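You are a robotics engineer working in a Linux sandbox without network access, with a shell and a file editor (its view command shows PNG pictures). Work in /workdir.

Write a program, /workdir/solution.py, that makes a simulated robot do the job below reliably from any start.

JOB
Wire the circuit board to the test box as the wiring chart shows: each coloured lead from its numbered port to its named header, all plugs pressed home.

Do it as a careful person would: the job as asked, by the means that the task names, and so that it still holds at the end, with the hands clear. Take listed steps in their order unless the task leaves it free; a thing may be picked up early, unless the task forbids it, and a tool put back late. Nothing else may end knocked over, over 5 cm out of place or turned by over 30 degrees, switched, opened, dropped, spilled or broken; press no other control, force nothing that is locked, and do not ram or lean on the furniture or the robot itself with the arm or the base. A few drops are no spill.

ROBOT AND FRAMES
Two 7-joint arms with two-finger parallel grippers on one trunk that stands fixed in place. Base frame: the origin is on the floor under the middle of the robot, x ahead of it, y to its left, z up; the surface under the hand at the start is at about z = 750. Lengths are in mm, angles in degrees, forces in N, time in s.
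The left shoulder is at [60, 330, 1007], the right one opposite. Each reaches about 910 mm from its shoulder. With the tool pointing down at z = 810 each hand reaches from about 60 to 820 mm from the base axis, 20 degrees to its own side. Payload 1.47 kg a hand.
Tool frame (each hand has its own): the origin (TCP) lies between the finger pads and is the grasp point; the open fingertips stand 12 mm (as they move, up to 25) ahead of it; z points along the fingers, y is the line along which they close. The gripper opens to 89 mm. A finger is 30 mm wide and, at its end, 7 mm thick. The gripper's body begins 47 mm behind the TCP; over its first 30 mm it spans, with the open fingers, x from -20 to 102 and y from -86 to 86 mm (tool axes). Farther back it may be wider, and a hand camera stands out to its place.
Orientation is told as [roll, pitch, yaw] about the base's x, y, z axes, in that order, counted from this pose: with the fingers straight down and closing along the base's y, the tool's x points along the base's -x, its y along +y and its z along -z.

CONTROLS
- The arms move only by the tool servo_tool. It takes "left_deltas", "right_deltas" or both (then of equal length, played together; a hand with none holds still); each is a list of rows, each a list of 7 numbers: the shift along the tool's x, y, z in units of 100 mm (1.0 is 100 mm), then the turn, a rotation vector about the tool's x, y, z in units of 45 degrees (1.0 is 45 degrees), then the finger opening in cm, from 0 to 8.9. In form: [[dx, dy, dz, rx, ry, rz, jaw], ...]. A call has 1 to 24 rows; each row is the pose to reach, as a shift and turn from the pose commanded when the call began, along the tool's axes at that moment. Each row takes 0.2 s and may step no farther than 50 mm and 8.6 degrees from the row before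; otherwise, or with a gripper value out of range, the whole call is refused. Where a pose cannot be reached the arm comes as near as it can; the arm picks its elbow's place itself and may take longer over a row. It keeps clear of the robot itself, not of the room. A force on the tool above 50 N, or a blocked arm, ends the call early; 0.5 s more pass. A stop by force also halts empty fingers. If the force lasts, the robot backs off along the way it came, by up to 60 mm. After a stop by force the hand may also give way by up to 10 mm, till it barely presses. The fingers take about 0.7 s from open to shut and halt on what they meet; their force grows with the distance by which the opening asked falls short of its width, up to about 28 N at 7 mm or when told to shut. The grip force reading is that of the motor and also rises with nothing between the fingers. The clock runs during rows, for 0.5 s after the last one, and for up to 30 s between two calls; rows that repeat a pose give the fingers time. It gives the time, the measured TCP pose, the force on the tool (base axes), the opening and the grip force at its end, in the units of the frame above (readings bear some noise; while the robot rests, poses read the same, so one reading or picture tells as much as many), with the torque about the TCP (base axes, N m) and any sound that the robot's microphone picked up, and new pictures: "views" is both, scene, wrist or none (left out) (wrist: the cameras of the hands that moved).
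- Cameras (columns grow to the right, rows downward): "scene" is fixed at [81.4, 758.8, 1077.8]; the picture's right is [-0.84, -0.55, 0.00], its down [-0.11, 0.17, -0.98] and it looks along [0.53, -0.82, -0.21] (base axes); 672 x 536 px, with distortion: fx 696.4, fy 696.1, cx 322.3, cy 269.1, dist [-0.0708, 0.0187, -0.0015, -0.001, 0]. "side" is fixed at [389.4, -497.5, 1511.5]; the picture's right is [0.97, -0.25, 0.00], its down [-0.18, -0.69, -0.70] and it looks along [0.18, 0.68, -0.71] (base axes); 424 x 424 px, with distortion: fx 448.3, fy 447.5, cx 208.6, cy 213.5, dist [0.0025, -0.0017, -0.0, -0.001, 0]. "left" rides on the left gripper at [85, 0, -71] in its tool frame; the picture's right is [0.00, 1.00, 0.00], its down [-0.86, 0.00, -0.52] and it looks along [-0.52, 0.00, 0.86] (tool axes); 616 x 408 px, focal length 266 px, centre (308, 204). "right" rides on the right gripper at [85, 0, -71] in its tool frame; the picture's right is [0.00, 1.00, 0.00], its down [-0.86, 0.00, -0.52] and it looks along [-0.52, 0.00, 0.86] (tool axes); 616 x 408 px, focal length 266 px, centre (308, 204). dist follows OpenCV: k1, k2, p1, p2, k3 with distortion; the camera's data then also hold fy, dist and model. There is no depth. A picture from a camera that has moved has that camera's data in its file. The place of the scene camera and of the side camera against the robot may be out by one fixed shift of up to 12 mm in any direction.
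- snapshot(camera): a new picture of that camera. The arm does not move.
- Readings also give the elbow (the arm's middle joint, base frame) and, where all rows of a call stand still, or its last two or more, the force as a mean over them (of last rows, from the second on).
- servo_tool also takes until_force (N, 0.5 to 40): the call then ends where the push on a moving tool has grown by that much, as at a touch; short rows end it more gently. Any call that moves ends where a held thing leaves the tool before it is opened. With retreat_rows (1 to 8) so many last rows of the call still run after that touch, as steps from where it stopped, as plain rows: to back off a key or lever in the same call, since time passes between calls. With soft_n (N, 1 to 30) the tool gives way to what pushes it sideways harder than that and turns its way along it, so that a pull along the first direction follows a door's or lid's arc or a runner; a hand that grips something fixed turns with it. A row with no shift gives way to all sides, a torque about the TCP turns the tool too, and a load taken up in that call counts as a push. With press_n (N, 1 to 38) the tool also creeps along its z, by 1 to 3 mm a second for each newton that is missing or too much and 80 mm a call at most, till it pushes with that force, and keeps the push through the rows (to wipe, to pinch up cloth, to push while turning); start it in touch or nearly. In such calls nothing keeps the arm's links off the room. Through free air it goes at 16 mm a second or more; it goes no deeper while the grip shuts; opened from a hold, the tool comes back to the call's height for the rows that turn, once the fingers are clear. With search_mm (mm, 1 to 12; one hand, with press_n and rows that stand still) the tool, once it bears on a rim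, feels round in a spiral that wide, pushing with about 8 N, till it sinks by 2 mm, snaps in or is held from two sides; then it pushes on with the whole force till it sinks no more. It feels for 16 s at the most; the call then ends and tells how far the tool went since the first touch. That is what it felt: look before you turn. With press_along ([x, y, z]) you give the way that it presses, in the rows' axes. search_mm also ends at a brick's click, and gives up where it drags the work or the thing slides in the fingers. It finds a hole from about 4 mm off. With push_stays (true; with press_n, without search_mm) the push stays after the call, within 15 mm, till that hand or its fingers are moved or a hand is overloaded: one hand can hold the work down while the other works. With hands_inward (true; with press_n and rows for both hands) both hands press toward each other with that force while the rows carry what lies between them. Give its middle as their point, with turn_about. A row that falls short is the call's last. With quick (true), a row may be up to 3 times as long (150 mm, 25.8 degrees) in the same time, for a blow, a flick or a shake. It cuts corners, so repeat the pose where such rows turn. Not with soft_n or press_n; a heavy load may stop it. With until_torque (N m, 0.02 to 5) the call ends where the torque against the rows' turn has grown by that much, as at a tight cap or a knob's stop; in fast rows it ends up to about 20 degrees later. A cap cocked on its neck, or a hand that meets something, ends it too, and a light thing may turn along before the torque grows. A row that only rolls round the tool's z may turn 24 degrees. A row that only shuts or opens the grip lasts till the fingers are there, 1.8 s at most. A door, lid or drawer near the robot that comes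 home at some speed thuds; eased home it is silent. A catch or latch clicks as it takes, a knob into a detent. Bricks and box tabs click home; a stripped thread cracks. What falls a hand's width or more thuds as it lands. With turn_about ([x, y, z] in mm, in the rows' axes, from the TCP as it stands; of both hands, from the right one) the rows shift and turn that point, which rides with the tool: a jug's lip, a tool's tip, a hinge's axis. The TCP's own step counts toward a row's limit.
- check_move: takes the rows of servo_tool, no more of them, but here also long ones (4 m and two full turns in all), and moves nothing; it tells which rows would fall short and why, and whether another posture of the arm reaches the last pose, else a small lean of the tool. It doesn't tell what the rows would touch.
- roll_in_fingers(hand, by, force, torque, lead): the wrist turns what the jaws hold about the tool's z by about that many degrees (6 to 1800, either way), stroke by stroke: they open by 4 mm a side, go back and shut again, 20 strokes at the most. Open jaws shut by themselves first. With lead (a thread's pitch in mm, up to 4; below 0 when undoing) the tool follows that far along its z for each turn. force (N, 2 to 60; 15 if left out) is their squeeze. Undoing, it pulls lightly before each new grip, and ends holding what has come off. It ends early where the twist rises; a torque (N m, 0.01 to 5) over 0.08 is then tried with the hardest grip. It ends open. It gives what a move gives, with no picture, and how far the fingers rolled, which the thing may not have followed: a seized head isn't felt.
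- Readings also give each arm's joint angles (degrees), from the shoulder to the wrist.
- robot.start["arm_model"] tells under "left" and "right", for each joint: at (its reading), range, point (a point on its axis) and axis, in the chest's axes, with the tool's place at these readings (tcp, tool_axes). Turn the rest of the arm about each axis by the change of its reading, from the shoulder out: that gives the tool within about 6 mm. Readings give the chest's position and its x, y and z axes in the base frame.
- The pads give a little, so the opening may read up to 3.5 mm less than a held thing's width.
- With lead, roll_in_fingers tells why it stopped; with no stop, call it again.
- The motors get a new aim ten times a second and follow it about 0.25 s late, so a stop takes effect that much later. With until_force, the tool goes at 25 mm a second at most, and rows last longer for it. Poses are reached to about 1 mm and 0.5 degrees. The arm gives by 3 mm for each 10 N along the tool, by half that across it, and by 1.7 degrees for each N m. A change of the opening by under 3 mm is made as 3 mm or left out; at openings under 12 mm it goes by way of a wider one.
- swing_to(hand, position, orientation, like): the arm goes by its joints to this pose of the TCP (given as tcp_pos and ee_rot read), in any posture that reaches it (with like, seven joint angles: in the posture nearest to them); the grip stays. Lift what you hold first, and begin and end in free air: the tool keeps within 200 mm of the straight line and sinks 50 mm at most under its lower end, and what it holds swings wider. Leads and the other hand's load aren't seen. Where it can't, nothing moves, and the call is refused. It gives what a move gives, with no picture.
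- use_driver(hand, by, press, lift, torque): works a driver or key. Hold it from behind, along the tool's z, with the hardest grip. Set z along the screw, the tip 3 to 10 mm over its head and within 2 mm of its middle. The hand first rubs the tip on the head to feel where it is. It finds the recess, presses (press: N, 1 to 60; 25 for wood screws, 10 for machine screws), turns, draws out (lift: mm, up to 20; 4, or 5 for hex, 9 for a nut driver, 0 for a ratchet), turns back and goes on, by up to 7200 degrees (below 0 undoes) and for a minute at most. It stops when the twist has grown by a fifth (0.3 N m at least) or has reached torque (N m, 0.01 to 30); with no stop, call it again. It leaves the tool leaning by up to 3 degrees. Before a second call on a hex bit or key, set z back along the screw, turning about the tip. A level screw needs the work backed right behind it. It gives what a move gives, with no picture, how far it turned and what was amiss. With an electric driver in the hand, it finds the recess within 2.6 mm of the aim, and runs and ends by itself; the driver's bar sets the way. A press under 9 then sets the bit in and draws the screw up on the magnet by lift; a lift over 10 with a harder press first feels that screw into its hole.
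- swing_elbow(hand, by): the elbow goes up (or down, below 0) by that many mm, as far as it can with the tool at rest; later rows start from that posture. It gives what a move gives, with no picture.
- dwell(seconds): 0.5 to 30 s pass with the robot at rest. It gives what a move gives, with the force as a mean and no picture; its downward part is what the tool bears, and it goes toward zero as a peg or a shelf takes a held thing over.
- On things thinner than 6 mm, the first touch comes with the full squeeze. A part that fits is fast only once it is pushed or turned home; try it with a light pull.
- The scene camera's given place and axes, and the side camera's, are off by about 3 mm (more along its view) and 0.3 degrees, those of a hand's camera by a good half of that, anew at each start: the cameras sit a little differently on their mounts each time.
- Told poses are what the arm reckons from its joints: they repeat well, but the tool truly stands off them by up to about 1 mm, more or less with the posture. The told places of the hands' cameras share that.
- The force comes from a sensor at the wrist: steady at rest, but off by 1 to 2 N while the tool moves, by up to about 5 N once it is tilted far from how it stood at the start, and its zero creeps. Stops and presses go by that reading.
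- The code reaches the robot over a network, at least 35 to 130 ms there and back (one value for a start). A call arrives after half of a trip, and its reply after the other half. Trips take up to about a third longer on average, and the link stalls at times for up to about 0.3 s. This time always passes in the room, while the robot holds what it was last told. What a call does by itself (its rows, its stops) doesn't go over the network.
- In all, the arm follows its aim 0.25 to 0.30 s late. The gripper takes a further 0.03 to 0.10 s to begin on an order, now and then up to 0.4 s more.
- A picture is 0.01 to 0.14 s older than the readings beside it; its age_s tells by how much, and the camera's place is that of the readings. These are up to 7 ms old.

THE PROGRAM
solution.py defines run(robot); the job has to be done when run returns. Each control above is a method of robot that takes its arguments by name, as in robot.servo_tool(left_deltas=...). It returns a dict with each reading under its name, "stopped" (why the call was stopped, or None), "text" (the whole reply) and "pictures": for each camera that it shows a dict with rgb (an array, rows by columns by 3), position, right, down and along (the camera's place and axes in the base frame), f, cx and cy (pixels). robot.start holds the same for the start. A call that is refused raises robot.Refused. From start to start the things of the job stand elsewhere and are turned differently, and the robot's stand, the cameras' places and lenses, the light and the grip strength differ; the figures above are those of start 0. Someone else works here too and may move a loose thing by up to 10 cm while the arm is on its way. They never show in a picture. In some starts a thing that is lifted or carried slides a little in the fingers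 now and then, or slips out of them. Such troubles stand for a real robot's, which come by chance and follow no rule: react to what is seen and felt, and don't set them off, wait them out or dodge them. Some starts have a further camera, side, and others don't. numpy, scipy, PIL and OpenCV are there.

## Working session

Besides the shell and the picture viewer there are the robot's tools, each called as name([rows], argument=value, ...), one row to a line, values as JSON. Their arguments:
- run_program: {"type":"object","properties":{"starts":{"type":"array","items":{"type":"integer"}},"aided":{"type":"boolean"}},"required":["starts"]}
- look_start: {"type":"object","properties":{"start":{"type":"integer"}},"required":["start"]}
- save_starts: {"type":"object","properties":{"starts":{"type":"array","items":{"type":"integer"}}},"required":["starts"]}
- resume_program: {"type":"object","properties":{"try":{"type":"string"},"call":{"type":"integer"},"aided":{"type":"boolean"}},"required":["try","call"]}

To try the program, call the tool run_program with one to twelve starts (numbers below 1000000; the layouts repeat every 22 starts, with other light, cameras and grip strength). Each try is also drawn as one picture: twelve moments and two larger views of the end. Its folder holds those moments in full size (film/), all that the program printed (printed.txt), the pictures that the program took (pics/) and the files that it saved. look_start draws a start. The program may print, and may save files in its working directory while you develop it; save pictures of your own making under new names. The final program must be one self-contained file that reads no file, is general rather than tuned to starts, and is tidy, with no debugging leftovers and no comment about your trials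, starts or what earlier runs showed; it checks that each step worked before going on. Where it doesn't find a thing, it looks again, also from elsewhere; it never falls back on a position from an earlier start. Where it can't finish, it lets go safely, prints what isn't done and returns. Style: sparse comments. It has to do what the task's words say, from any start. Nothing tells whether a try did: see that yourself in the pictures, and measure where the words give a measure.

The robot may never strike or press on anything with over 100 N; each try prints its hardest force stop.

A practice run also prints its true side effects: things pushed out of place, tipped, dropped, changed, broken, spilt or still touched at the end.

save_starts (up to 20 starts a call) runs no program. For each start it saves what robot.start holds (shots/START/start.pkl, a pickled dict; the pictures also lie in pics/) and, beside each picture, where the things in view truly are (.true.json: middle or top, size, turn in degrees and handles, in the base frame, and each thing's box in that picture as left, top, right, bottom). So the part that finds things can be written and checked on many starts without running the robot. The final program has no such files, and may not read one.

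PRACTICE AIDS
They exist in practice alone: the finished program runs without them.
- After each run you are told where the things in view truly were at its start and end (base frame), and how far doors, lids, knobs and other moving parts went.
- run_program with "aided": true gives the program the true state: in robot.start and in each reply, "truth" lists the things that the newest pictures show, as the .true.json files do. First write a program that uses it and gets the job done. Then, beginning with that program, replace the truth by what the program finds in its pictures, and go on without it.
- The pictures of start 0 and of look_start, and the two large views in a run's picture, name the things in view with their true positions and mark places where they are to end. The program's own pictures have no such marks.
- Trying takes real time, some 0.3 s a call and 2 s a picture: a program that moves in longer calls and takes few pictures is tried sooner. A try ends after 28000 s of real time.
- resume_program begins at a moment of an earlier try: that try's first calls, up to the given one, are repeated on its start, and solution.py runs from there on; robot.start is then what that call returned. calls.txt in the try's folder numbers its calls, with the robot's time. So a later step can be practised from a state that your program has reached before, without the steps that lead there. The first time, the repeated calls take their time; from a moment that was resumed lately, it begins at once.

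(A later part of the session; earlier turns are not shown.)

```bash
cd /workdir && cat src/g_act.py
```

```text
# Camera places for a survey of the left half (x, y, z, pitch, roll); the right half mirrors them.
SURVEYS = (((70, 125, 300, 18, 10), (-170, 130, 270, 42, 10), (-20, 250, 300, 25, 22), (210, 140, 300, 3, 8)),
           ((20, 130, 290, 25, 6), (-140, 200, 280, 36, 18), (150, 240, 290, 12, 24), (225, 105, 290, -3, 2)))
# Where the nose feels for the mouth, round the place that the cameras give (tool x and y).
PROBES = ((0, 0), (1.8, 0), (-1.8, 0), (0, 1.7), (0, -1.7), (1.8, 1.7), (-1.8, -1.7), (1.8, -1.7), (-1.8, 1.7),
          (3.6, 0), (-3.6, 0))
# Pulls (N) at which successive attempts to move a lead stop.
GENTLY, FIRMLY = (4.5, 5.5), (6.0, 7.5, 9.0)
IDLE_JAW = 32
MAX_STEPS = 60


class Setback(Exception):
    pass


@dataclass
class Load:
    hand: str
    plug: Plug
    grip: Grips
    hang: np.ndarray


class Job:
    def __init__(self, robot):
        self.robot, self.rig = robot, Rig(robot)
        self.pressed, self.seated, self.setbacks = set(), [], Setbacks()
        self.proud, self.firmed = {}, []
        self.scene = self.planner = self.load = None
        self.troubles = Setback, robot.Refused, ValueError, LookupError

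    def look(self, hand):
        view = self.rig.view(hand)
        view.share = self.rig.calibration.register(view)
        return view

    def as_told(self, view, pose):
        """The pose to ask for so that the hand that took this view truly gets to the given one."""
        return chain(self.rig.pose(view.hand), chain(inverse(view.tool), pose))

    def rest(self, hand):
        """A pose beside the bench with the arm well forward, away from its shoulder's dead point."""
        for outward in range(0, 90, 5):
            p = self.rig.arms[hand].points[0] + turn(UP, SIDE[hand] * outward) @ [560, 0, 60]
            pose = self.rig.calibration.to_fixture(p, tool_pose(180))
            if SIDE[hand] * pose[0][1] > 470:
                break
        return pose

    def go(self, goals, **options):
        """Move empty hands through their stops."""
        paths = {hand: self.rig.route(hand, stops) for hand, stops in goals.items()}
        stopped = self.rig.play(self.rig.in_turn(paths) if len(paths) == 2 else paths, **options)
        log('go', stopped, *[f'{h[0]} {self.rig.pose(h)[0] - s[-1][0]} {np.degrees(self.rig.angles(h)).round()}' for h, s in goals.items()])  # dev
        return not stopped and all(self.is_at(hand, stops[-1]) for hand, stops in goals.items())

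    def is_at(self, hand, pose, within=4):
        p, R = self.rig.pose(hand)
        return norm(p - pose[0]) < within and np.degrees(norm(rotvec(R.T @ pose[1]))) < within

    def way(self, hand, goal):
        """Stops that take an empty hand over the cords to its goal."""
        here = self.rig.pose(hand)
        height = max(self.scene.top(here[0], goal[0]) + 45 if self.scene else 0, 170)
        raised = [(p + unit(UP - R[:, 2]) * (height - p[2]), R) for p, R in (here, goal) if p[2] < height - 15]
        return [self.rig.within_reach(hand, pose) for pose in raised] + [goal]

    def park(self, *hands):
        self.go({hand: self.way(hand, self.rest(hand)) for hand in hands})
        for hand in hands:
            if self.rig.is_twisted(hand) or not self.is_at(hand, self.rest(hand), 10):
                log('untwist', hand, np.degrees(self.rig.angles(hand)))  # dev
                self.rig.swing_to(hand, self.rest(hand))

    def find_fixture(self):
        rig = self.rig
        rig.calibration = Calibration()
        views = [rig.view(hand) for hand in HANDS]
        rig.jaw = dict.fromkeys(HANDS, IDLE_JAW)
        middle = np.clip(np.mean([rig.pose(hand)[0][1] for hand in HANDS]), -250, 250)
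        for x, y, spread in ((420, middle, 190), (480, 0, 300), (380, 250, 200), (380, -250, 200)):
            self.go({hand: [(np.array([x, y + SIDE[hand] * spread, 1060]), tool_pose(180, 38))] for hand in HANDS},
                    hold=1, look=True)
            views = [rig.view(hand) for hand in HANDS] + views[:2]
            calibration = calibrate(views)
            if calibration:
                rig.calibration = calibration
                return True
        return False

    def station(self, hand, side, x, y, z, pitch, roll):
        """The pose nearest to a survey station on this side that the arm reaches, or None."""
        place = np.array([x, side * y, z])
        outward = unit((place - self.rig.calibration.to_fixture(self.rig.arms[hand].points[0])[0]) * [1, 1, 0])
        changes = list(itertools.product((0, -30, 30, -60, 60), (0, -7, 7)))
        poses = [camera_at(place + outward * shift, turn(EX, -side * roll) @ tool_pose(180, pitch + lean))
                 for shift, lean in changes]
        cost = self.rig.reach_cost(hand, *map(np.array, zip(*poses))) * 0.5 + np.abs(changes) @ [0.04, 0.15]
        return poses[cost.argmin()] if np.isfinite(cost.min()) else None

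    def survey(self, stations, shakes=3):
        """Look at the whole bench afresh; tells whether the fixture was where it is believed to be."""
        rig, views, spare = self.rig, [], []
        rig.jaw = dict.fromkeys(HANDS, IDLE_JAW)
        for station in stations:
            goals = {hand: self.station(hand, SIDE[hand], *station) for hand in HANDS}
            spare += [(OTHER[hand], self.station(OTHER[hand], SIDE[hand], *station))
                      for hand in HANDS if not goals[hand]]
            if any(goals.values()):
                self.go({hand: self.way(hand, goals[hand] or self.rest(hand)) for hand in HANDS}, hold=1, look=True)
                views += [self.look(hand) for hand in HANDS if goals[hand]]
        for hand, pose in spare:
            if pose:
                self.go({hand: [pose], OTHER[hand]: [self.rest(OTHER[hand])]}, hold=1, look=True)
                views.append(self.look(hand))
        log('shares', np.array([v.share for v in views]))  # dev
        if sum(view.share > 0.3 for view in views) < 3:
            return False
        caught = [hand for hand in HANDS if hangs_on([view for view in views if view.hand == hand])]
        if caught and shakes:
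            self.shake_off(caught[0])
            return self.survey(stations, shakes - 1)
        twisted = list(filter(rig.is_twisted, HANDS))
        if twisted:
            self.park(*twisted)
        self.scene = self.planner = None
        self.scene = Scene(views, self.seated, self.pressed)
        self.seated = [plug.socket for plug in self.scene.plugs if plug.socket]
        self.proud = {plug.socket: [*self.proud.get(plug.socket, [])[-1:], plug.doubt]
                      for plug in self.scene.plugs if plug.socket}
        self.planner = Planner(rig, self.scene, self.setbacks)
        log('survey', [len(self.scene.lead(c)) for c in range(6)], len(self.seated), [s.name for s in self.pressed if s not in self.seated])  # dev
        keep('scene', dict(views=views, state=rig.calibration.state, plugs=self.scene.plugs, cords=self.scene.cords))  # dev
        return True

    def shake_off(self, hand):
        """Rock the open hand over the bare table until a lead that hangs on its fingers slides off."""
        rig, place = self.rig, np.array([10.0, SIDE[hand] * 250, 170])
        log('SHAKE', hand)  # dev
        self.park(OTHER[hand])
        rig.move(hand, (place, tool_pose(180, 20)), jaw=89, until_force=5.0)
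        for pitch, roll in ((65, 0), (20, 50), (-45, 0), (20, -50), (20, 0)):
            R = turn(EX, roll) @ tool_pose(180, pitch)
            if np.isfinite(rig.reach_cost(hand, place[None], R[None])[0]):
                rig.move(hand, (place, R))
                rig.move(hand, *[(place + UP * jolt, R) for jolt in (30, 0, 30, 0)], jaw=IDLE_JAW)
                rig.jaw[hand] = 89

    def carry(self, *stops, forces=None):
        """Move the load; where its cord snags, ease off and try again from higher up."""
        rig, hand = self.rig, self.load.hand
        firmer = 1.5 * min(max(len(self.setbacks.like(Pick, self.load.plug)) - 2, 0), 3)
        forces = forces or [force + firmer for force in FIRMLY]
        for attempt, force in enumerate(forces, 1):
            start = rig.pose(hand)
            stopped = rig.move(hand, *stops, until_force=force)
            log('carry', stopped, rig.pose(hand)[0] - stops[-1][0], rig.force(hand), rig.opening(hand), np.degrees(rig.angles(hand)).round())  # dev
            if not stopped and self.is_at(hand, stops[-1], 8):
                return
            if not self.holds() or attempt == len(forces):
                break
            p, R = rig.pose(hand)
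            if stopped:
                slack = p + unit(start[0] - p) * min(25, norm(start[0] - p))
                stops = (slack, R), (slack + UP * 25, R), stops[-1]
            else:
                with contextlib.suppress(self.robot.Refused):
                    rig.reading = self.robot.swing_elbow(hand=hand, by=150)
                stops = stops[-1:]
        raise Setback('the lead could not be carried')

    def holds(self):
        return self.rig.opening(self.load.hand) > self.load.grip.width[0] - 4

    def transport(self, goal, **options):
        """Carry the load over the other cords, as high as its own allows."""
        here, plug = self.rig.pose(self.load.hand), self.load.plug
        anchor, height = self.planner.anchor(plug), self.scene.top(here[0], goal[0], plug.colour) + 65
        stops = []
        for p, R in (here, goal) if norm(here[0] - goal[0]) > 30 else ():
            if p[2] < height - 15:
                raised = p + unit(UP - 0.5 * R[:, 2]) * (height - p[2])
                while norm(raised - anchor) > CORD_REACH and norm(raised - p) > 30:
                    raised += (p - raised) * 0.1
                stops.append(self.rig.within_reach(self.load.hand, (raised, R)))
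        self.carry(*stops, goal, **options)

    def spread(self):
        """Where the held lead is still loose, lay its far end out in its lane, unless it snags."""
        load = self.load
        stops = self.planner.spreading(load.hand, load.plug, load.hang)
        if stops:
            log('spread', load.hand, stops[0][0], stops[0][1][:, 2])  # dev
            self.planner.lifted.add(load.plug.colour)
            with contextlib.suppress(Setback):
                for stop in stops:
                    self.carry(stop, forces=GENTLY)
                self.planner.note_spread(load.plug)
        if not self.holds():
            raise Setback('the plug has slipped out')

    def approach(self, step, opening):
        hand = step.hand
        self.rig.jaw[hand] = opening
        if not self.go({hand: self.way(hand, shifted(step.pose, -UP * 70)), OTHER[hand]: [self.rest(OTHER[hand])]},
                       hold=2, look=True):
            raise Setback('the hand did not get there')
        return self.look(hand)

    def descend(self, hand, goal, force):
        """Bring the open fingers in; gives how far short they stay (tool axes)."""
        self.rig.move(hand, shifted(goal, -UP * 40))
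        self.rig.move(hand, goal, until_force=force)
        log('  down', self.rig.reading['stopped'], (goal[0] - self.rig.pose(hand)[0]) @ goal[1], self.rig.force(hand))  # dev
        return (goal[0] - self.rig.pose(hand)[0]) @ goal[1]

    def lift(self, height, **options):
        p, R = self.rig.pose(self.load.hand)
        self.carry((p + unit(UP - R[:, 2]) * height, R), **options)

    def pick(self, pick):
        """Look again from close by and take the plug."""
        rig, hand, plug = self.rig, pick.hand, pick.plug
        view = self.approach(pick, pick.opening)
        near = Patches([view], plug.colour, plug.pos)
        fit = near.rate(plug.pos[None], plug.axes[None])[1][0] if near.count else 0
        pos, axes, _ = Patches(self.scene.views + [view] * 2, plug.colour, plug.pos).polish(
            plug.pos[None], plug.axes[None], (1.6, 1.2, 1.2, 0.8))
        log('  near', view.share, 'fit', fit, plug.fit, (pos[0] - plug.pos) @ plug.axes, np.degrees(rotvec(plug.axes.T @ axes[0])))  # dev
        keep('near', dict(views=[view], plug=plug))  # dev
        if fit < (-0.3 if plug.colour == WHITE else 0.2):
            raise Setback('the plug has moved')
        short = self.descend(hand, self.as_told(view, pick.pose_at(pos[0], axes[0])), 6.0)
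        grip = Grips(plug.colour, *shifted(pick.grip.single(), -short))
        if grip.area[0] < 30:
            raise Setback('something lies under the fingers')
        rig.move(hand, jaw=0, hold=2)
        log('  shut', rig.opening(hand), grip.width, grip.area, rig.force(hand), rig.reading['stopped'])  # dev
        if pick.roll:
            rolled = Grips(plug.colour, *chain((np.zeros(3), turn(UP, 90)), grip.single()))
            grip = min(grip, rolled, key=lambda g: abs(rig.opening(hand) - g.width[0]))
        if not -3.5 < rig.opening(hand) - grip.width[0] < 4.5:
            raise Setback('the fingers missed the plug')
        self.load = Load(hand, plug, grip, self.planner.hang(plug, pick.pose[1]))
        self.lift(35)

    def tug(self, tug):
        """Take a lead by its cord and lay its end out in the open."""
        rig, hand = self.rig, tug.hand
        view = self.approach(tug, Planner.CORD_OPENING)
        self.descend(hand, self.as_told(view, shifted(tug.pose, UP * 3)), 3.0)
        rig.move(hand, jaw=0, hold=2, look=True)
        log('  cord', rig.opening(hand), rig.force(hand))  # dev
        if rig.opening(hand) < 0.3:
            raise Setback('the fingers missed the cord')
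        tug.grip.width[0] = 2 * CORD
        self.load = Load(hand, tug.plug, tug.grip, -EX)
        self.lift(45, forces=GENTLY)
        self.lay_down()

    def firm(self, step):
        """Press on the back of a plug that stands proud of its socket."""
        rig, hand = self.rig, step.hand
        self.firmed.append(step.plug.socket)
        self.proud.pop(step.plug.socket)
        p, R = self.as_told(self.approach(step, Planner.FIRM_OPENING), step.pose)
        if norm(self.descend(hand, (p + UP * 5.5, R), 4.0)) > 4:
            raise Setback('something lies under the fingers')
        free = rig.force(hand)
        rig.move(hand, (p + UP * 5.5, R), jaw=8, hold=3)
        rig.move(hand, (p - UP, R), step=1.5, until_force=3.0)
        for force in (8, 14, 20, 20, 20, 20, 20, 20):
            height = rig.pose(hand)[0][2] - p[2]
            log('  firm', rig.pose(hand)[0] - p, rig.force(hand) - free, rig.opening(hand), rig.heard('snap'))  # dev
            if height < -4 or (height < 0.3 and norm(rig.force(hand) - free - UP * 20) < 3):
                break
            rig.bear(hand, R, free + UP * force)
        for force in (6, 0):
            rig.bear(hand, R, free + UP * force)
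        rig.move(hand, (rig.pose(hand)[0] + UP * 4, R), until_force=4.0)
        self.let_go(hand, Planner.FIRM_OPENING)

    def lay_down(self):
        """Put the load on free ground, or as near to it as its cord allows."""
        hand, grip = self.load.hand, self.load.grip
        with contextlib.suppress(*self.troubles):
            pose = self.planner.laying(hand, self.load.plug, grip)
< truncated lines 289-305 >
...ck = self.rig.opening(views[0].hand) - grip.width[0]
        if slack < -4:
            raise Setback('the plug has slipped out')
        plug = fit_held(views, grip.colour, expected, tool, abs(slack) < 0.7)
        log('  held', np.array([v.share for v in views]), slack, 'fit', plug.fit, plug.gain, (plug.pos - expected[0]) @ tool[1], np.degrees(rotvec(plug.axes @ expected[1].T)) @ tool[1])  # dev
        keep('held', dict(views=views, plug=plug, expected=expected, snug=abs(slack) < 0.7))  # dev
        self.load.grip = Grips(grip.colour, *chain(inverse(plug.pose), tool))
        return plug

    def hand_over(self, to_seat):
        """Let the other hand take the plug; where it can't, the load stays as it is, measured anew."""
        rig, load = self.rig, self.load
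        hand, taker = load.hand, OTHER[load.hand]
        plan = self.planner.handover(hand, load.plug, load.grip, to_seat)
        if not plan:
            raise Setback('the other hand cannot take the plug')
        log('handover', plan.cost, plan.plug[0], plan.plug[1][:, 2], 'entry', plan.entry, 'area', plan.grip.area, plan.grip.angle(), plan.grip.width)  # dev
        self.transport(chain(plan.plug, load.grip.single()))
        rig.jaw[taker] = Planner.TAKE_OPENING
        goal = chain(plan.plug, plan.grip.single())
        if not self.go({taker: [shifted(goal, plan.entry - UP * back) for back in (110, 35)], hand: [rig.pose(hand)]},
                       hold=1, look=True):
            raise Setback('the hands did not meet')
        views = [self.look(hand), self.look(taker)]
        seen = self.measure(views)
        takes = [(grip.area[0] - between(seen.axes @ grip.axes[0, :, 2], goal[1][:, 2]) * 3 - cost * 60, grip)
                 for grip, entry, cost in self.planner.takes(load.grip, to_seat) if (entry == plan.entry).all()
                 and between(grip.axes[0, :, 0], plan.grip.axes[0, :, 0]) < 15]
        if takes:
            grip = max(takes, key=lambda take: take[0])[1]
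            if self.take(taker, self.as_told(views[1], chain(seen.pose, grip.single())), plan.entry, grip):
                self.let_go(hand, load.grip.width[0] + 16)
                self.load = Load(taker, load.plug, grip, -EX * np.sign(plan.entry[0]))
                self.park(hand)
                return
        self.let_go(taker, Planner.TAKE_OPENING)
        self.park(taker)

    def take(self, hand, goal, entry, grip):
        rig = self.rig
        rig.move(hand, shifted(goal, entry))
        rig.move(hand, goal, until_force=5.0, hold=1)
        log('  in', rig.reading['stopped'], (goal[0] - rig.pose(hand)[0]) @ goal[1], grip.area)  # dev
        if not self.is_at(hand, goal, 3):
            return False
        if not self.is_at(hand, goal, 0.8):
            rig.move(hand, goal, until_force=3.0, hold=1)
        rig.move(hand, jaw=0, hold=3)
        log('  took', rig.opening(hand), grip.width, rig.force(hand), rig.reading['stopped'])  # dev
        return -2.5 < rig.opening(hand) - grip.width[0] < 4.5

    def watch_poses(self, hand, place):
        """Places, best first, from which this hand's camera sees a held plug's lean, clear of the other hand."""
        other = self.rig.pose(OTHER[hand])
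        side = self.rig.calibration.axes()[1] * SIDE[hand]
        poses, cost = [], []
        choices = itertools.product(range(-20, 81, 20), (45, 60), (170, 230, 320), (90, 0, -90))
        for bearing, tilt, distance, twist in choices:
            z = turn(UP, SIDE[hand] * bearing) @ turn(np.cross(UP, side), tilt) @ -UP
            poses.append((place - z * distance, frame(np.cross(z, UP), z) @ turn(UP, twist)))
            cost.append(distance / 100 + (twist == 0) * 0.5 + 3 * max(0, 0.65 - abs(z @ other[1][:, 1])) - tilt / 60
                        + max(0, bearing - 30) / 60)
        p, R = (np.array(a) for a in zip(*poses))
        cloud = carried(hand_cloud(IDLE_JAW)[::3], (p, R))
        gaps = box_distance(carried(cloud.reshape(-1, 3), inverse(other)), gripper_boxes(30)[8:]).reshape(len(p), -1)
        cramped = (gaps.min(1) < 50) | (GROUND.room(cloud, (4,))[:, 0] < 50)
        cost = np.where(cramped, np.inf, cost) + self.rig.reach_cost(hand, p, R)
        cords = self.scene.cords_near(place, 400)[0]
        cost += np.sqrt(cords_within(cords, (p + R[:, :, 2] * 40, R), IDLE_JAW)) * 0.5
        cost += norm(rotvec(R @ self.rig.pose(hand)[1].T)) * 0.3
        best = []
        while len(best) < 2 and np.isfinite(cost.min()):
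            best.append(poses[cost.argmin()])
            cost += 1.5 * (np.abs(R[:, :, 1] @ best[0][1][:, 1]) < 0.7)
            cost[between(R[:, :, 2], best[0][1][:, 2]) < 30] = np.inf
        return best

    def watch(self, hand, poses):
        views = []
        self.rig.jaw[hand] = IDLE_JAW
        for pose in poses:
            stops = [pose] if norm(self.rig.pose(hand)[0] - pose[0]) < 30 else self.way(hand, pose)
            self.go({hand: stops, OTHER[hand]: [self.rig.pose(OTHER[hand])]}, hold=1, look=True)
            views.append(self.look(hand))
        return views

    def insert(self, target):
        """Bring the load over its socket, measure it there and press it home."""
        load, blocked = self.load, False
        hand, watcher = load.hand, OTHER[load.hand]
        log('seat', hand, target.socket.name, 'tool', chain(target.pose, load.grip.single())[1][:, ::2].T.round(2).tolist())  # dev
        for attempt in range(4):
            self.transport(chain((target.pos + UP * (NOSE + 20), target.axes), load.grip.single()))
            poses = self.watch_poses(watcher, target.socket.mouth + UP * 20)
            views = self.watch(watcher, poses[:2 if attempt else 1])
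            views.insert(0, self.look(hand))
            before = load.grip
            self.measure(views)
            cost = self.planner.seat_cost(hand, load.plug, load.grip, target, load.hang, least_area=45)[0]
            log('  area', load.grip.area, 'angle', load.grip.angle(), 'cost', cost)  # dev
            if not np.isfinite(cost):
                break
            if between(before.axes[0, :, 2], load.grip.axes[0, :, 2]) > 12 and attempt < 3:
                continue
            goal = self.as_told(views[0], chain(target.pose, load.grip.single()))
            if attempt:
                self.sweep(goal, target, blocked)
            outcome = self.press(goal, PROBES if attempt else PROBES[:7])
            blocked = outcome == 'blocked'
            if outcome == 'home':
                self.pressed.add(target.socket)
                self.seated.append(target.socket)
                self.setbacks.forget(target.colour)
                self.let_go(hand, load.grip.width[0] + 7)
                return
        self.park(watcher)

    def sweep(self, goal, target, blocked):
        """Wipe the nose across the socket's mouth where a cord lies over it."""
        cords = self.scene.cords_near(target.socket.mouth, 30)[0] - target.socket.mouth
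        cords = cords[(norm(cords[:, :2]) < 18) & (cords[:, 2] > -2)]
        if len(cords) < 3 and not blocked:
            return
        across = target.axes[:, 0]
        if len(cords) >= 3:
            across = np.r_[np.linalg.eigh(np.cov(cords[:, :2].T))[1][:, 0], 0]
            across *= np.sign(cords.mean(0) @ across) or 1
        p, R = goal
        log('  sweep', across)  # dev
        for side, height in ((-16, 12), (-16, 2.2), (16, 2.2), (0, 2.2)):
            self.rig.move(self.load.hand, (p + across * side + UP * (NOSE + height), R), until_force=4.0)

    def press(self, goal, probes):
        """Feel the nose into the mouth and push it home; gives 'home', 'blocked' or 'missed'."""
        rig, hand, (p, R) = self.rig, self.load.hand, goal
        sideways, opening = frame(R[:, 1], UP)[:, :2], rig.opening(hand)
        for offset in probes:
            spot = p + sideways @ offset
            above = spot + UP * (NOSE + 3), R
            rig.move(hand, above, step=15, hold=2, until_force=5.0)
            if not self.is_at(hand, above, 0.9):
                rig.move(hand, above, step=15, hold=1, until_force=5.0)
            if abs(rig.opening(hand) - opening) > 1.5:
                return 'missed'
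            if not self.is_at(hand, above, 3):
                return 'blocked'
            free = rig.force(hand)
            rig.move(hand, (spot + UP * 3, R), step=1.5, until_force=3.0)
            self.trail = []  # dev
            home = self.push(goal, free)
            height = rig.pose(hand)[0][2] - p[2]
            log('  probe', offset, (rig.pose(hand)[0] - p)[:2] @ sideways[:2], *self.trail, f'{height:.1f}', free, rig.opening(hand))  # dev
            for _ in range(4):
                if (rig.force(hand) - free)[2] > 3:
                    rig.bear(hand, R, free + UP)
            if home:
                return 'home'
            rig.move(hand, (np.r_[rig.pose(hand)[0][:2], max(p[2] + NOSE, rig.pose(hand)[0][2]) + 3], R))
            if not NOSE - 2.5 < height < NOSE + 2:
                return 'blocked' if height > NOSE else 'missed'
        return 'missed'

    def push(self, goal, free):
        """Push harder for as long as the plug sinks; tells whether it snapped home."""
        rig, hand, (p, R) = self.rig, self.load.hand, goal
        lowest, stalled = rig.pose(hand)[0][2], 0
        self.trail.append(f'{lowest - p[2]:.1f}')  # dev
        for force in range(7, 30, 4):
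            rig.bear(hand, R, free + UP * force)
            level = rig.pose(hand)[0][2]
            self.trail.append(f'{level - p[2]:.1f}@{(rig.force(hand) - free)[2]:.0f}/{norm((rig.force(hand) - free)[:2]):.0f}' + 'SNAP' * rig.heard('snap'))  # dev
            if rig.heard('snap', 'click'):
                rig.bear(hand, R, free + UP * max(force, 18))
                return True
            lowest, stalled = (level, 0) if level < lowest - 0.3 else (lowest, stalled + 1)
            if stalled == 2 or level < p[2] - 3.5:
                break
        return False

    def let_go(self, hand, opening):
        """Open the fingers and draw them out above the cords, stepping away from any that hold them."""
        rig = self.rig
        rig.move(hand, jaw=opening, hold=2)
        if self.load and self.load.hand == hand:
            self.load = None
        free, (p, R) = rig.force(hand), shifted(rig.pose(hand), -UP * 70)
        stops = [(p, R), (p + unit(UP - R[:, 2]) * max(70, 170 - p[2]), R)]
        for way in (EX, -EX, EY, -EY, EX, -EX):
            stops[-1] = rig.within_reach(hand, stops[-1])
            stopped = rig.move(hand, *stops, until_force=4.0)
            log('  let go', stopped, rig.force(hand) - free, rig.pose(hand)[0], rig.pose(hand)[0] - stops[-1][0])  # dev
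            if not stopped and (self.load or self.is_at(hand, stops[-1], 25)):
                return
            here, pull = rig.pose(hand), (rig.force(hand) - free) @ R * [1, 1, 0]
            if stopped and 'force' in stopped:
                aside = R @ unit(pull + way) * 22
                back = shifted(here, UP * min(10, norm(here[0] - p - R[:, 2] * 70)))
                rig.move(hand, back, (back[0] + aside, R), until_force=4.0)
                stops = [(stop + aside, R) for stop, _ in stops]
            elif not self.load:
                self.park(OTHER[hand])
            if (stops[0][0] - here[0]) @ R[:, 2] > 0:
                stops = stops[-1:]

    def deliver(self, way):
        """Hand the load over as often as its grip calls for, and seat it."""
        for _ in range(5):
            load = self.load
            self.spread()
            costs = self.planner.ways(load.hand, load.plug, load.grip, load.hang)
            way = min(costs, key=lambda name: costs[name][0] - 2 * (name == way) + 6 * (name == 'shift' != way))
            log('way', way, {k: round(float(v[0]), 1) for k, v in costs.items()})  # dev
            if way == 'shift':
                break
            if way == 'direct':
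                grip = load.grip
                self.insert(self.planner.seats(load.hand, load.plug, load.grip, load.hang)[0].plug)
                if not self.load:
                    return
                if norm(load.grip.pos - grip.pos)[0] < 4:
                    break
            else:
                self.hand_over(way == 'pass')
            way = None
        raise Setback('the plug was not seated')

    def recover(self):
        """Leave both hands empty and clear."""
        rig = self.rig
        holder = self.load and self.load.hand
        for hand in HANDS:
            if hand != holder and not self.is_at(hand, self.rest(hand), 20):
                self.let_go(hand, max(rig.opening(hand) + 10, 20))
                if holder:
                    self.park(hand)
        if holder and rig.opening(holder) > 0.3:
            self.lay_down()
        elif holder:
            self.let_go(holder, IDLE_JAW)

    def perform(self, step):
        self.setbacks.steps.append(step)
        if isinstance(step, Tug):
            self.tug(step)
        elif isinstance(step, Firming):
            self.firm(step)
        else:
            self.pick(step)
            self.deliver(step.way)

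    def next_step(self):
        """The next plug to wire; once all are in, the next one to press again; or None."""
        if len(self.seated) < len(SOCKETS):
            return self.planner.best()
        limits = (1.9, 3.2, 4.5, np.inf)
        proud = [plug for plug in self.scene.plugs
                 if np.mean(self.proud[plug.socket]) > limits[self.firmed.count(plug.socket)]]
        log('proud', {s.name: np.round(v, 1).tolist() for s, v in self.proud.items() if max(v) > 1})  # dev
        return max(filter(None, map(self.planner.firming, proud)), key=lambda step: step.cost, default=None)

    def work(self):
        """Survey, take one step, and so on until several surveys leave nothing to do."""
        lost, idle = True, 0
        for count in range(MAX_STEPS):
            try:
                if lost and not self.find_fixture():
                    return
                lost = not self.survey(SURVEYS[count % 2])
                if lost:
                    continue
                step = self.next_step()
                log('STEP', count, describe(step), np.sort([o.cost for o in getattr(self.planner, 'options', [])])[:8])  # dev
                idle = 0 if step else idle + 1
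                if idle > (1 if len(self.seated) == len(SOCKETS) else 3):
                    return
                if step:
                    self.perform(step)
            except self.troubles:
                log('SETBACK', why())  # dev
                with contextlib.suppress(*self.troubles):
                    self.recover()


def run(robot):
    job = Job(robot)
    job.work()
    job.park(*HANDS)
    missing = [f'{COLOURS[socket.colour]} plug in {socket.name}' for socket in SOCKETS if socket not in job.seated]
    print('Not done: ' + ', '.join(missing) if missing else 'All six leads are wired and pressed home.')
```

```bash
cd /workdir && sed -n 280,310p src/g_act.py && cat src/a_core.py src/c_rig.py
```

```text
            rig.bear(hand, R, free + UP * force)
        rig.move(hand, (rig.pose(hand)[0] + UP * 4, R), until_force=4.0)
        self.let_go(hand, Planner.FIRM_OPENING)

    def lay_down(self):
        """Put the load on free ground, or as near to it as its cord allows."""
        hand, grip = self.load.hand, self.load.grip
        with contextlib.suppress(*self.troubles):
            pose = self.planner.laying(hand, self.load.plug, grip)
            log('lay down', pose and pose[0])  # dev
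            if pose:
                p, R = pose
                dangles = grip.width[0] < THICK
                outward = unit((p - self.planner.anchor(self.load.plug)) * [1, 1, 0])
                self.transport((p + UP * 25 + dangles * (outward + UP) * 35, R), forces=GENTLY)
                self.carry((p + dangles * UP * 10, R), forces=(4.0,))
        p, R = self.rig.pose(hand)
        if p[2] > 90:
            self.rig.move(hand, (np.array([max(p[0], -60), p[1], 80]), R), until_force=4.0)
        self.let_go(hand, self.rig.opening(hand) + 14)

    def measure(self, views):
        """Find the load in these views, the first being the holder's, and renew its grip."""
        tool, grip = views[0].tool, self.load.grip
        expected = chain(tool, inverse(grip.single()))
        slack = self.rig.opening(views[0].hand) - grip.width[0]
        if slack < -4:
            raise Setback('the plug has slipped out')
        plug = fit_held(views, grip.colour, expected, tool, abs(slack) < 0.7)
        log('  held', np.array([v.share for v in views]), slack, 'fit', plug.fit, plug.gain, (plug.pos - expected[0]) @ tool[1], np.degrees(rotvec(plug.axes @ expected[1].T)) @ tool[1])  # dev
        keep('held', dict(views=views, plug=plug, expected=expected, snug=abs(slack) < 0.7))  # dev
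"""Wire the board to the test box: find each loose plug, pick it, hand it over if it lies flat, press it home."""
import contextlib
import copy
import functools
import itertools
import math
from dataclasses import dataclass

import cv2
import numpy as np
from scipy.sparse import csgraph, csr_matrix
from scipy.spatial import cKDTree
from scipy.spatial.transform import Rotation

cv2.setNumThreads(1)

HANDS = ('left', 'right')
OTHER = {'left': 'right', 'right': 'left'}
SIDE = {'left': 1, 'right': -1}
EX, EY, UP = np.eye(3)
DOWN_POSE = np.diag([-1.0, 1.0, -1.0])
CAM_POS = np.array([85.0, 0.0, -71.0])
CAM_AXES = np.array([[0, -0.8562, -0.5167], [1, 0, 0], [0, -0.5167, 0.8562]])  # dev
TABLE_Z = 750.0

# The wiring chart: port 1 to 6, in this order.
CHART = (('blue', 'FAN'), ('red', 'POWER'), ('green', 'USB'),
         ('white', 'SERIAL'), ('yellow', 'CPU'), ('orange', 'PANEL'))
COLOURS = tuple(colour for colour, _ in CHART)
WHITE = COLOURS.index('white')
WIDTH = (16.0, 24.0, 16.0, 16.0, 24.0, 16.0)

# A plug's own axes: x through its thickness, y along its width, z towards the nose; origin mid-body.
THICK, BODY, NOSE, RELIEF, CORD = 12.0, 11.0, 8.0, 7.0, 1.6

# The fixture's own frame: origin on the table under the board's middle, x towards the test box.
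HEADERS = {'FAN': (12, 78, 0), 'POWER': (57, -45, 1), 'USB': (-56, -5, 1),
           'SERIAL': (-56, 55, 1), 'CPU': (57, 40, 1), 'PANEL': (-33, -75, 0)}
TABLE_EDGE, CHART_FOOT, CHART_LEAN = -142.0, 226.0, 0.45
# Where a lead's second plug waits on the open table, its cord running straight out from the header.
WAITING = {'SERIAL': (10, 285), 'FAN': (70, 285), 'CPU': (135, 275),
           'USB': (-5, -270), 'PANEL': (60, -285), 'POWER': (130, -285)}
LANES = np.array([[*WAITING[name], 6.0] for _, name in CHART])


@dataclass(eq=False)
class Socket:
    name: str
    colour: int
    mouth: np.ndarray
    wide: np.ndarray
    is_port: bool

    def box(self):
        half = np.where(self.wide[:2] > 0, WIDTH[self.colour] / 2 - 0.7, 5.3)
        return [*(self.mouth[:2] - half), self.mouth[2] - 11, *(self.mouth[:2] + half), self.mouth[2]]


PORTS = [Socket(f'port {c + 1}', c, np.array([164.0, 105 - 42 * c, 56]), EY, True) for c in range(6)]
PINS = [Socket(name, c, np.array([*HEADERS[name][:2], 26.6]), np.eye(3)[HEADERS[name][2]], False)
        for c, (_, name) in enumerate(CHART)]
SOCKETS = PORTS + PINS


def fixture_parts():
    parts = [('plate', [-100, -185, 0, 200, 185, 8]), ('board', [-75, -95, 14, 75, 95, 15.6]),
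             ('box', [111.5, -134, 8, 190.5, 134, 45.5]), ('sink', [-26, -35, 15.6, 20, 11, 33]),
             ('label', [-71, -70, 15.6, -56, -35, 15.7])]
    parts += [('port' if s.is_port else 'header', s.box()) for s in SOCKETS]
    for x, y in itertools.product((-48, -12, 28, 64, 104, 140), (155, -155)):
        half = 13.8 if x < 0 else 9.8
        parts.append(('holder', [x - 7.8, y - half, 8, x + 7.8, y + half, 21]))
    parts += [('can', [-26.3, 25.7, 15.6, -1.7, 32.3, 27]), ('can', [-12.3, -59.3, 15.6, 21.3, -52.7, 27])]
    return [kind for kind, _ in parts], np.array([box for _, box in parts], float).reshape(-1, 2, 3)


PART_KINDS, PART_BOXES = fixture_parts()
CORNERS = np.array(list(itertools.product((0, 1), repeat=3)))


def unit(v):
    v = np.asarray(v, float)
    return v / (np.linalg.norm(v, axis=-1, keepdims=True) + 1e-12)


def norm(v):
    return np.linalg.norm(v, axis=-1)


def spin(rotvec):
    return Rotation.from_rotvec(rotvec).as_matrix()


def turn(axis, degrees):
    return spin(unit(axis) * math.radians(degrees))


def rotvec(R):
    return Rotation.from_matrix(R).as_rotvec()


def between(a, b):
    return np.degrees(np.arccos(np.clip((unit(a) * unit(b)).sum(-1), -1, 1)))


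def swing(a, b):
    """The least rotation that takes direction a to direction b."""
    return spin(unit(np.cross(a, b)) * np.radians(between(a, b))[..., None])


def frame(y, z):
    z = unit(z)
    x = unit(np.cross(y, z))
    return np.stack(np.broadcast_arrays(x, np.cross(z, x), z), -1)


def skew(v):
    return np.cross(np.eye(3), np.asarray(v, float)[..., None, :])


def chain(a, b):
    """Pose b, given in the frame of pose a, in the frame that a is given in."""
    return a[0] + (a[1] @ b[0][..., None])[..., 0], a[1] @ b[1]


def inverse(pose):
    back = np.swapaxes(pose[1], -1, -2)
    return -(back @ pose[0][..., None])[..., 0], back


def carried(points, pose):
    return points @ np.swapaxes(pose[1], -1, -2) + pose[0][..., None, :]


def shifted(pose, offset):
    return pose[0] + pose[1] @ np.asarray(offset, float), pose[1]


def ramp(value):
    return np.clip(value, 0, 1)


def corners(box):
    return np.take_along_axis(np.asarray(box, float), CORNERS, 0)


def tool_pose(yaw, pitch=0.0):
    return turn(UP, yaw) @ turn(EY, pitch) @ DOWN_POSE


def fingertip(opening):
    return math.sqrt(55 ** 2 - (opening / 2 - 8.935) ** 2) - 30.04


def gripper_boxes(opening):
    """Pads, backings, knuckles and links of both fingers, then body, cable box, camera, bracket and wrist."""
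    tip, w = fingertip(opening), opening / 2
    finger = [(15, w, w + 7, tip - 38, tip), (8, w + 7, w + 13, tip - 45, tip - 10),
              (12, w + 1, w + 22, tip - 58, tip - 38), (12, 12, max(58, w + 42), -62, tip - 58)]
    boxes = [[-x, min(s * y0, s * y1), z0, x, max(s * y0, s * y1), z1]
             for x, y0, y1, z0, z1 in finger for s in (1, -1)]
    boxes += [[-30, -50, -150, 30, 50, -47], [-55, -17, -125, -30, 17, -80], [70, -16, -100, 106, 16, -60],
              [30, -8, -125, 75, 8, -85], [-45, -45, -260, 45, 45, -150]]
    return np.array(boxes, float).reshape(-1, 2, 3)


def box_distance(points, boxes):
    """Signed distance from each point to each box (last axis)."""
    gap = np.abs(points[..., None, :] - boxes.mean(1)) - (boxes[:, 1] - boxes[:, 0]) / 2
    return norm(np.maximum(gap, 0)) + np.minimum(gap.max(-1), 0)


def sample(image, uv):
    shape = uv.shape[:-1]
    flat = uv.reshape(-1, 2).astype(np.float32)
    count = len(flat)
    flat = np.concatenate([flat, np.zeros((1024 - count % 1024, 2), np.float32)]).reshape(-1, 1024, 2)
    out = cv2.remap(image, flat, None, cv2.INTER_LINEAR, borderMode=cv2.BORDER_REPLICATE)
    return out.reshape(-1, *image.shape[2:])[:count].reshape(*shape, *image.shape[2:])
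HAND_SPHERES = np.array([[0, 0, 0, 28], [0, 0, -60, 55], [0, 0, -115, 55], [0, 0, -170, 52], [88, 0, -82, 32]])


class Arm:
    """Batched kinematics of one arm in the base frame."""

    def __init__(self, model, chest):
        self.at = np.radians(model['at'])
        self.low, self.high = np.radians(model['range']).T
        self.points = np.array(model['point']) + chest
        self.joints = unit(model['axis'])
        self.tcp = np.array(model['tcp']) + chest
        self.tool = spin(rotvec(np.array(model['tool_axes']).T))
        self.cross = skew(self.joints)

    def forward(self, q):
        R, shift = np.tile(np.eye(3), (len(q), 1, 1)), np.zeros((len(q), 3))
        points, axes = np.empty((2, len(q), 7, 3))
        for j, K in enumerate(self.cross):
            points[:, j], axes[:, j] = R @ self.points[j] + shift, R @ self.joints[j]
            d = (q[:, j] - self.at[j])[:, None, None]
            R = R @ (np.eye(3) + np.sin(d) * K + (1 - np.cos(d)) * (K @ K))
            shift = points[:, j] - R @ self.points[j]
        return R @ self.tcp + shift, R @ self.tool, points, axes

    def solve(self, q, p, R, rounds=14):
        """Joint angles near q for these poses, the last joint left unbounded, and how far they miss (mm)."""
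        p, R = np.reshape(p, (-1, 3)), np.reshape(R, (-1, 3, 3))
        q = np.broadcast_to(q, (len(p), 7)).copy()
        for _ in range(rounds):
            tcp, tool, points, axes = self.forward(q)
            error = np.concatenate([(p - tcp) / 300, rotvec(R @ tool.transpose(0, 2, 1))], 1)
            J = np.concatenate([np.cross(axes, tcp[:, None] - points) / 300, axes], 2)
            step = (J @ np.linalg.solve(J.transpose(0, 2, 1) @ J + 2e-3 * np.eye(6), error[..., None]))[..., 0]
            q += step / np.maximum(1, np.abs(step).max(1, keepdims=True) / 0.5)
            q[:, :6] = np.clip(q[:, :6], self.low[:6], self.high[:6])
        return q, norm(error) * 300


def wrap(angle):
    return (angle + np.pi) % (2 * np.pi) - np.pi


class Rig:
    """The robot, spoken to in the fixture's frame."""

    def __init__(self, robot):
        self.robot = robot
        self.reading = robot.start
        chest = np.array(robot.start['chest position'])
        self.arms = {hand: Arm(robot.start['arm_model'][hand], chest) for hand in HANDS}
        self.jaw = {hand: self.opening(hand) for hand in HANDS}
        self.calibration = Calibration()

    def pose(self, hand):
        return self.calibration.to_fixture(*told_pose(self.reading, hand))

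    def opening(self, hand):
        return self.reading[hand + '_gripper_width']

    def force(self, hand):
        return np.array(self.reading[hand + '_ft_force']) @ self.calibration.axes()

    def angles(self, hand):
        return np.radians(self.reading[hand + '_joint angles'])

    def heard(self, *sounds):
        lines = [line for line in self.reading['text'].splitlines() if line.startswith('heard')]
        return any(sound in line for line in lines for sound in sounds)

    def natural(self, hand, p, R):
        """Joint angles for base-frame poses with the elbow up, and how far they miss."""
        arm, R = self.arms[hand], np.reshape(R, (-1, 3, 3))
        wrist = np.reshape(p, (-1, 3)) - R[:, :, 2] * 200 - arm.points[0]
        seed = np.tile(np.radians([0, 25, 0, 100, 0, 55, 0]), (len(R), 1))
        seed[:, 0] = np.arctan2(wrist[:, 1], wrist[:, 0]) * arm.joints[0, 2]
        tool = arm.forward(seed)[1]
        twist = np.einsum('hi,hij->hj', (swing(R[:, :, 2], tool[:, :, 2]) @ R)[:, :, 0], tool)
        seed[:, 6] = np.arctan2(twist[:, 1], twist[:, 0]) * np.sign(arm.joints[6] @ arm.tool[:, 2])
        q, miss = arm.solve(seed, p, R)
        q[:, 6] = wrap(q[:, 6])
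        return q, miss

    def reach_cost(self, hand, p, R):
        """Zero for comfortable poses, infinite for those out of reach."""
        arm = self.arms[hand]
        q, miss = self.natural(hand, *self.calibration.to_base(p, R))
        room = np.degrees(np.minimum(q - arm.low, arm.high - q))
        joints = arm.forward(q)[2] - arm.points[0]
        stretch = norm(joints[:, 5])
        cost = np.maximum(0, 1 - room.min(1) / 35) * 4 + np.maximum(0, stretch - 600) / 10
        cost += ramp((25 - np.degrees(q[:, 5])) / 25) * 3 + ramp((130 - joints[:, 3, 2]) / 60) * 3
        return np.where((miss < 1) & (room.min(1) > 12) & (stretch < 640) & (q[:, 5] > 0), cost, np.inf)

    def within_reach(self, hand, pose, most=634):
        """The pose, drawn towards the shoulder until the elbow stays bent."""
        arm, (p, R) = self.arms[hand], self.calibration.to_base(*pose)
        for _ in range(4):
            q, miss = self.natural(hand, p, R)
            inward = arm.points[0] - arm.forward(q)[2][0, 5]
            if norm(inward) > most:
                p = p + unit(inward * [1, 1, 0]) * min(norm(inward) + miss[0] - most + 2, 30)
        return self.calibration.to_fixture(p, R)

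    def spheres(self, hand, path):
        """Per pose, the middles of spheres that cover the hand and forearm."""
        p, R = map(np.array, zip(*path))
        arm = self.arms[hand]
        joints = self.calibration.to_fixture(arm.forward(self.natural(hand, *self.calibration.to_base(p, R))[0])[2])[0]
        forearm = np.linspace(joints[:, 5], joints[:, 3], 5, axis=1)
        return np.concatenate([carried(HAND_SPHERES[:, :3], (p, R)), forearm], 1)

    def in_turn(self, paths):
        """The same paths, one of them put off for as long as it takes to keep the arms apart."""
        paths = {hand: [self.pose(hand)] + path for hand, path in paths.items()}
        left, right = (self.spheres(hand, paths[hand]) for hand in HANDS)
        radii = np.r_[HAND_SPHERES[:, 3], [60] * 5]
        gaps = (norm(left[:, None, :, None] - right[:, None]) - radii - radii[:, None]).min((2, 3))
        wanted = min(30, gaps[0, 0], gaps[-1, -1]) - 3

        def rating(wait):
            rows = np.arange(sum(gaps.shape))
            gap = gaps[np.clip(rows - max(wait, 0), 0, len(left) - 1), np.clip(rows + min(wait, 0), 0, len(right) - 1)]
            return max(wanted - gap.min(), 0), abs(wait)

        wait = min(range(-len(left), len(right) + 1), key=rating)
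        if wait or rating(wait)[0]: log('in turn', wait, rating(0)[0], rating(wait)[0])  # dev
        return {hand: path[:1] * max(wait * SIDE[hand], 0) + path[1:] for hand, path in paths.items()}

    def is_twisted(self, hand):
        """Whether an arm that reaches well forward has wound its shoulder or wrist round."""
        q = np.degrees(self.angles(hand))
        return q[1] < 0 or q[5] < 0 or np.abs(q[[0, 2, 4]]).max() > 100

    def swing_to(self, hand, pose, like=None):
        """Go to this pose by the joints, into the posture nearest to like or else the arm's plain one."""
        p, R = self.calibration.to_base(*pose)
        like = self.natural(hand, p, R)[0][0] if like is None else like
        angles = Rotation.from_matrix(R @ DOWN_POSE).as_euler('xyz', degrees=True)
        with contextlib.suppress(self.robot.Refused):
            self.reading = self.robot.swing_to(hand=hand, position=p.tolist(), orientation=angles.tolist(),
                                               like=np.degrees(like).tolist())

    def unlock(self, hand):
        """Bend an elbow that has passed its straight position; tells whether it had."""
        like = self.angles(hand)
        if like[3] > 0.2:
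            return False
        like[3] = 1.0
        self.swing_to(hand, self.within_reach(hand, self.pose(hand), 615), like)
        log('UNLOCK', hand, np.degrees(self.angles(hand)))  # dev
        return True

    def route(self, hand, stops, step=45.0, degrees=8.0):
        """Rows through the stops, rolling the way that the last joint allows."""
        p0, R0 = self.pose(hand)
        arm, q, path = self.arms[hand], self.angles(hand), []
        for p1, R1 in stops:
            lean = rotvec(swing(R0[:, 2], R1[:, 2]))
            short = rotvec((spin(lean) @ R0).T @ R1)[2]
            for roll in (short, short - math.copysign(2 * np.pi, short)):
                count = math.ceil(max(norm(p1 - p0) / step, np.degrees(np.hypot(norm(lean), roll)) / degrees, 1))
                leg = [(p0 + (p1 - p0) * t, spin(lean * t) @ R0 @ spin(UP * roll * t))
                       for t in np.linspace(0, 1, count + 1)[1:]]
                end = q
                for pose in leg[::-4][::-1]:
                    end = arm.solve(end, *self.calibration.to_base(*pose), rounds=4)[0][0]
                if abs(end[6]) < np.pi + 0.1:
                    break
            path += leg
            p0, R0, q = p1, R1, end
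        return path

    def rows(self, hand, path):
        p0, R0 = self.pose(hand)
        return [[*map(float, np.r_[(p - p0) @ R0 / 100, np.degrees(rotvec(R0.T @ R)) / 45]),
                 float(min(self.jaw[hand], 89) / 10)] for p, R in path]

    def play(self, paths, hold=0, look=False, **options):
        """Run the hands' paths together; gives why the arms stopped early, or None."""
        count = max(map(len, paths.values())) + hold
        paths = {hand: path + path[-1:] * (count - len(path)) for hand, path in paths.items()}
        for first in range(0, count, 24):
            deltas = {hand + '_deltas': self.rows(hand, path[first:first + 24]) for hand, path in paths.items()}
            if look and first + 24 >= count:
                options['views'] = 'wrist'
            self.reading = self.robot.servo_tool(**deltas, **options)
            stopped = self.reading['stopped']
            if any([self.unlock(hand) for hand in paths]) or stopped:
                return stopped or 'fell short'
            if first + 24 < count and any(norm(self.pose(hand)[0] - path[first + 23][0]) > 4
                                          for hand, path in paths.items()):
                return 'fell short'
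        return None

    def move(self, hand, *stops, jaw=None, step=45.0, degrees=8.0, **options):
        if jaw is not None:
            self.jaw[hand] = jaw
        return self.play({hand: self.route(hand, stops or [self.pose(hand)], step, degrees)}, **options)

    def bear(self, hand, R, force):
        """Shift the yielding arm's aim so that the force on the tool comes near the given one."""
        p = self.pose(hand)[0]
        stiff = unit(self.calibration.to_fixture(self.arms[hand].points[0])[0] - p)
        excess = self.force(hand) - force
        step = 0.68 * excess - 0.42 * stiff * (stiff @ excess)
        return self.move(hand, (p + step / max(1, norm(step) / 14), R), step=5, hold=1,
                         until_force=float(min(norm(excess) + 10, 40)))

    def view(self, hand):
        if hand not in self.reading['pictures']:
            return View(self.robot.snapshot(camera=hand)['pictures'][hand], hand, self.reading)
        return View(self.reading['pictures'][hand], hand, self.reading)


def camera_at(position, R):
    return np.array(position, float) - R @ CAM_POS, R
```

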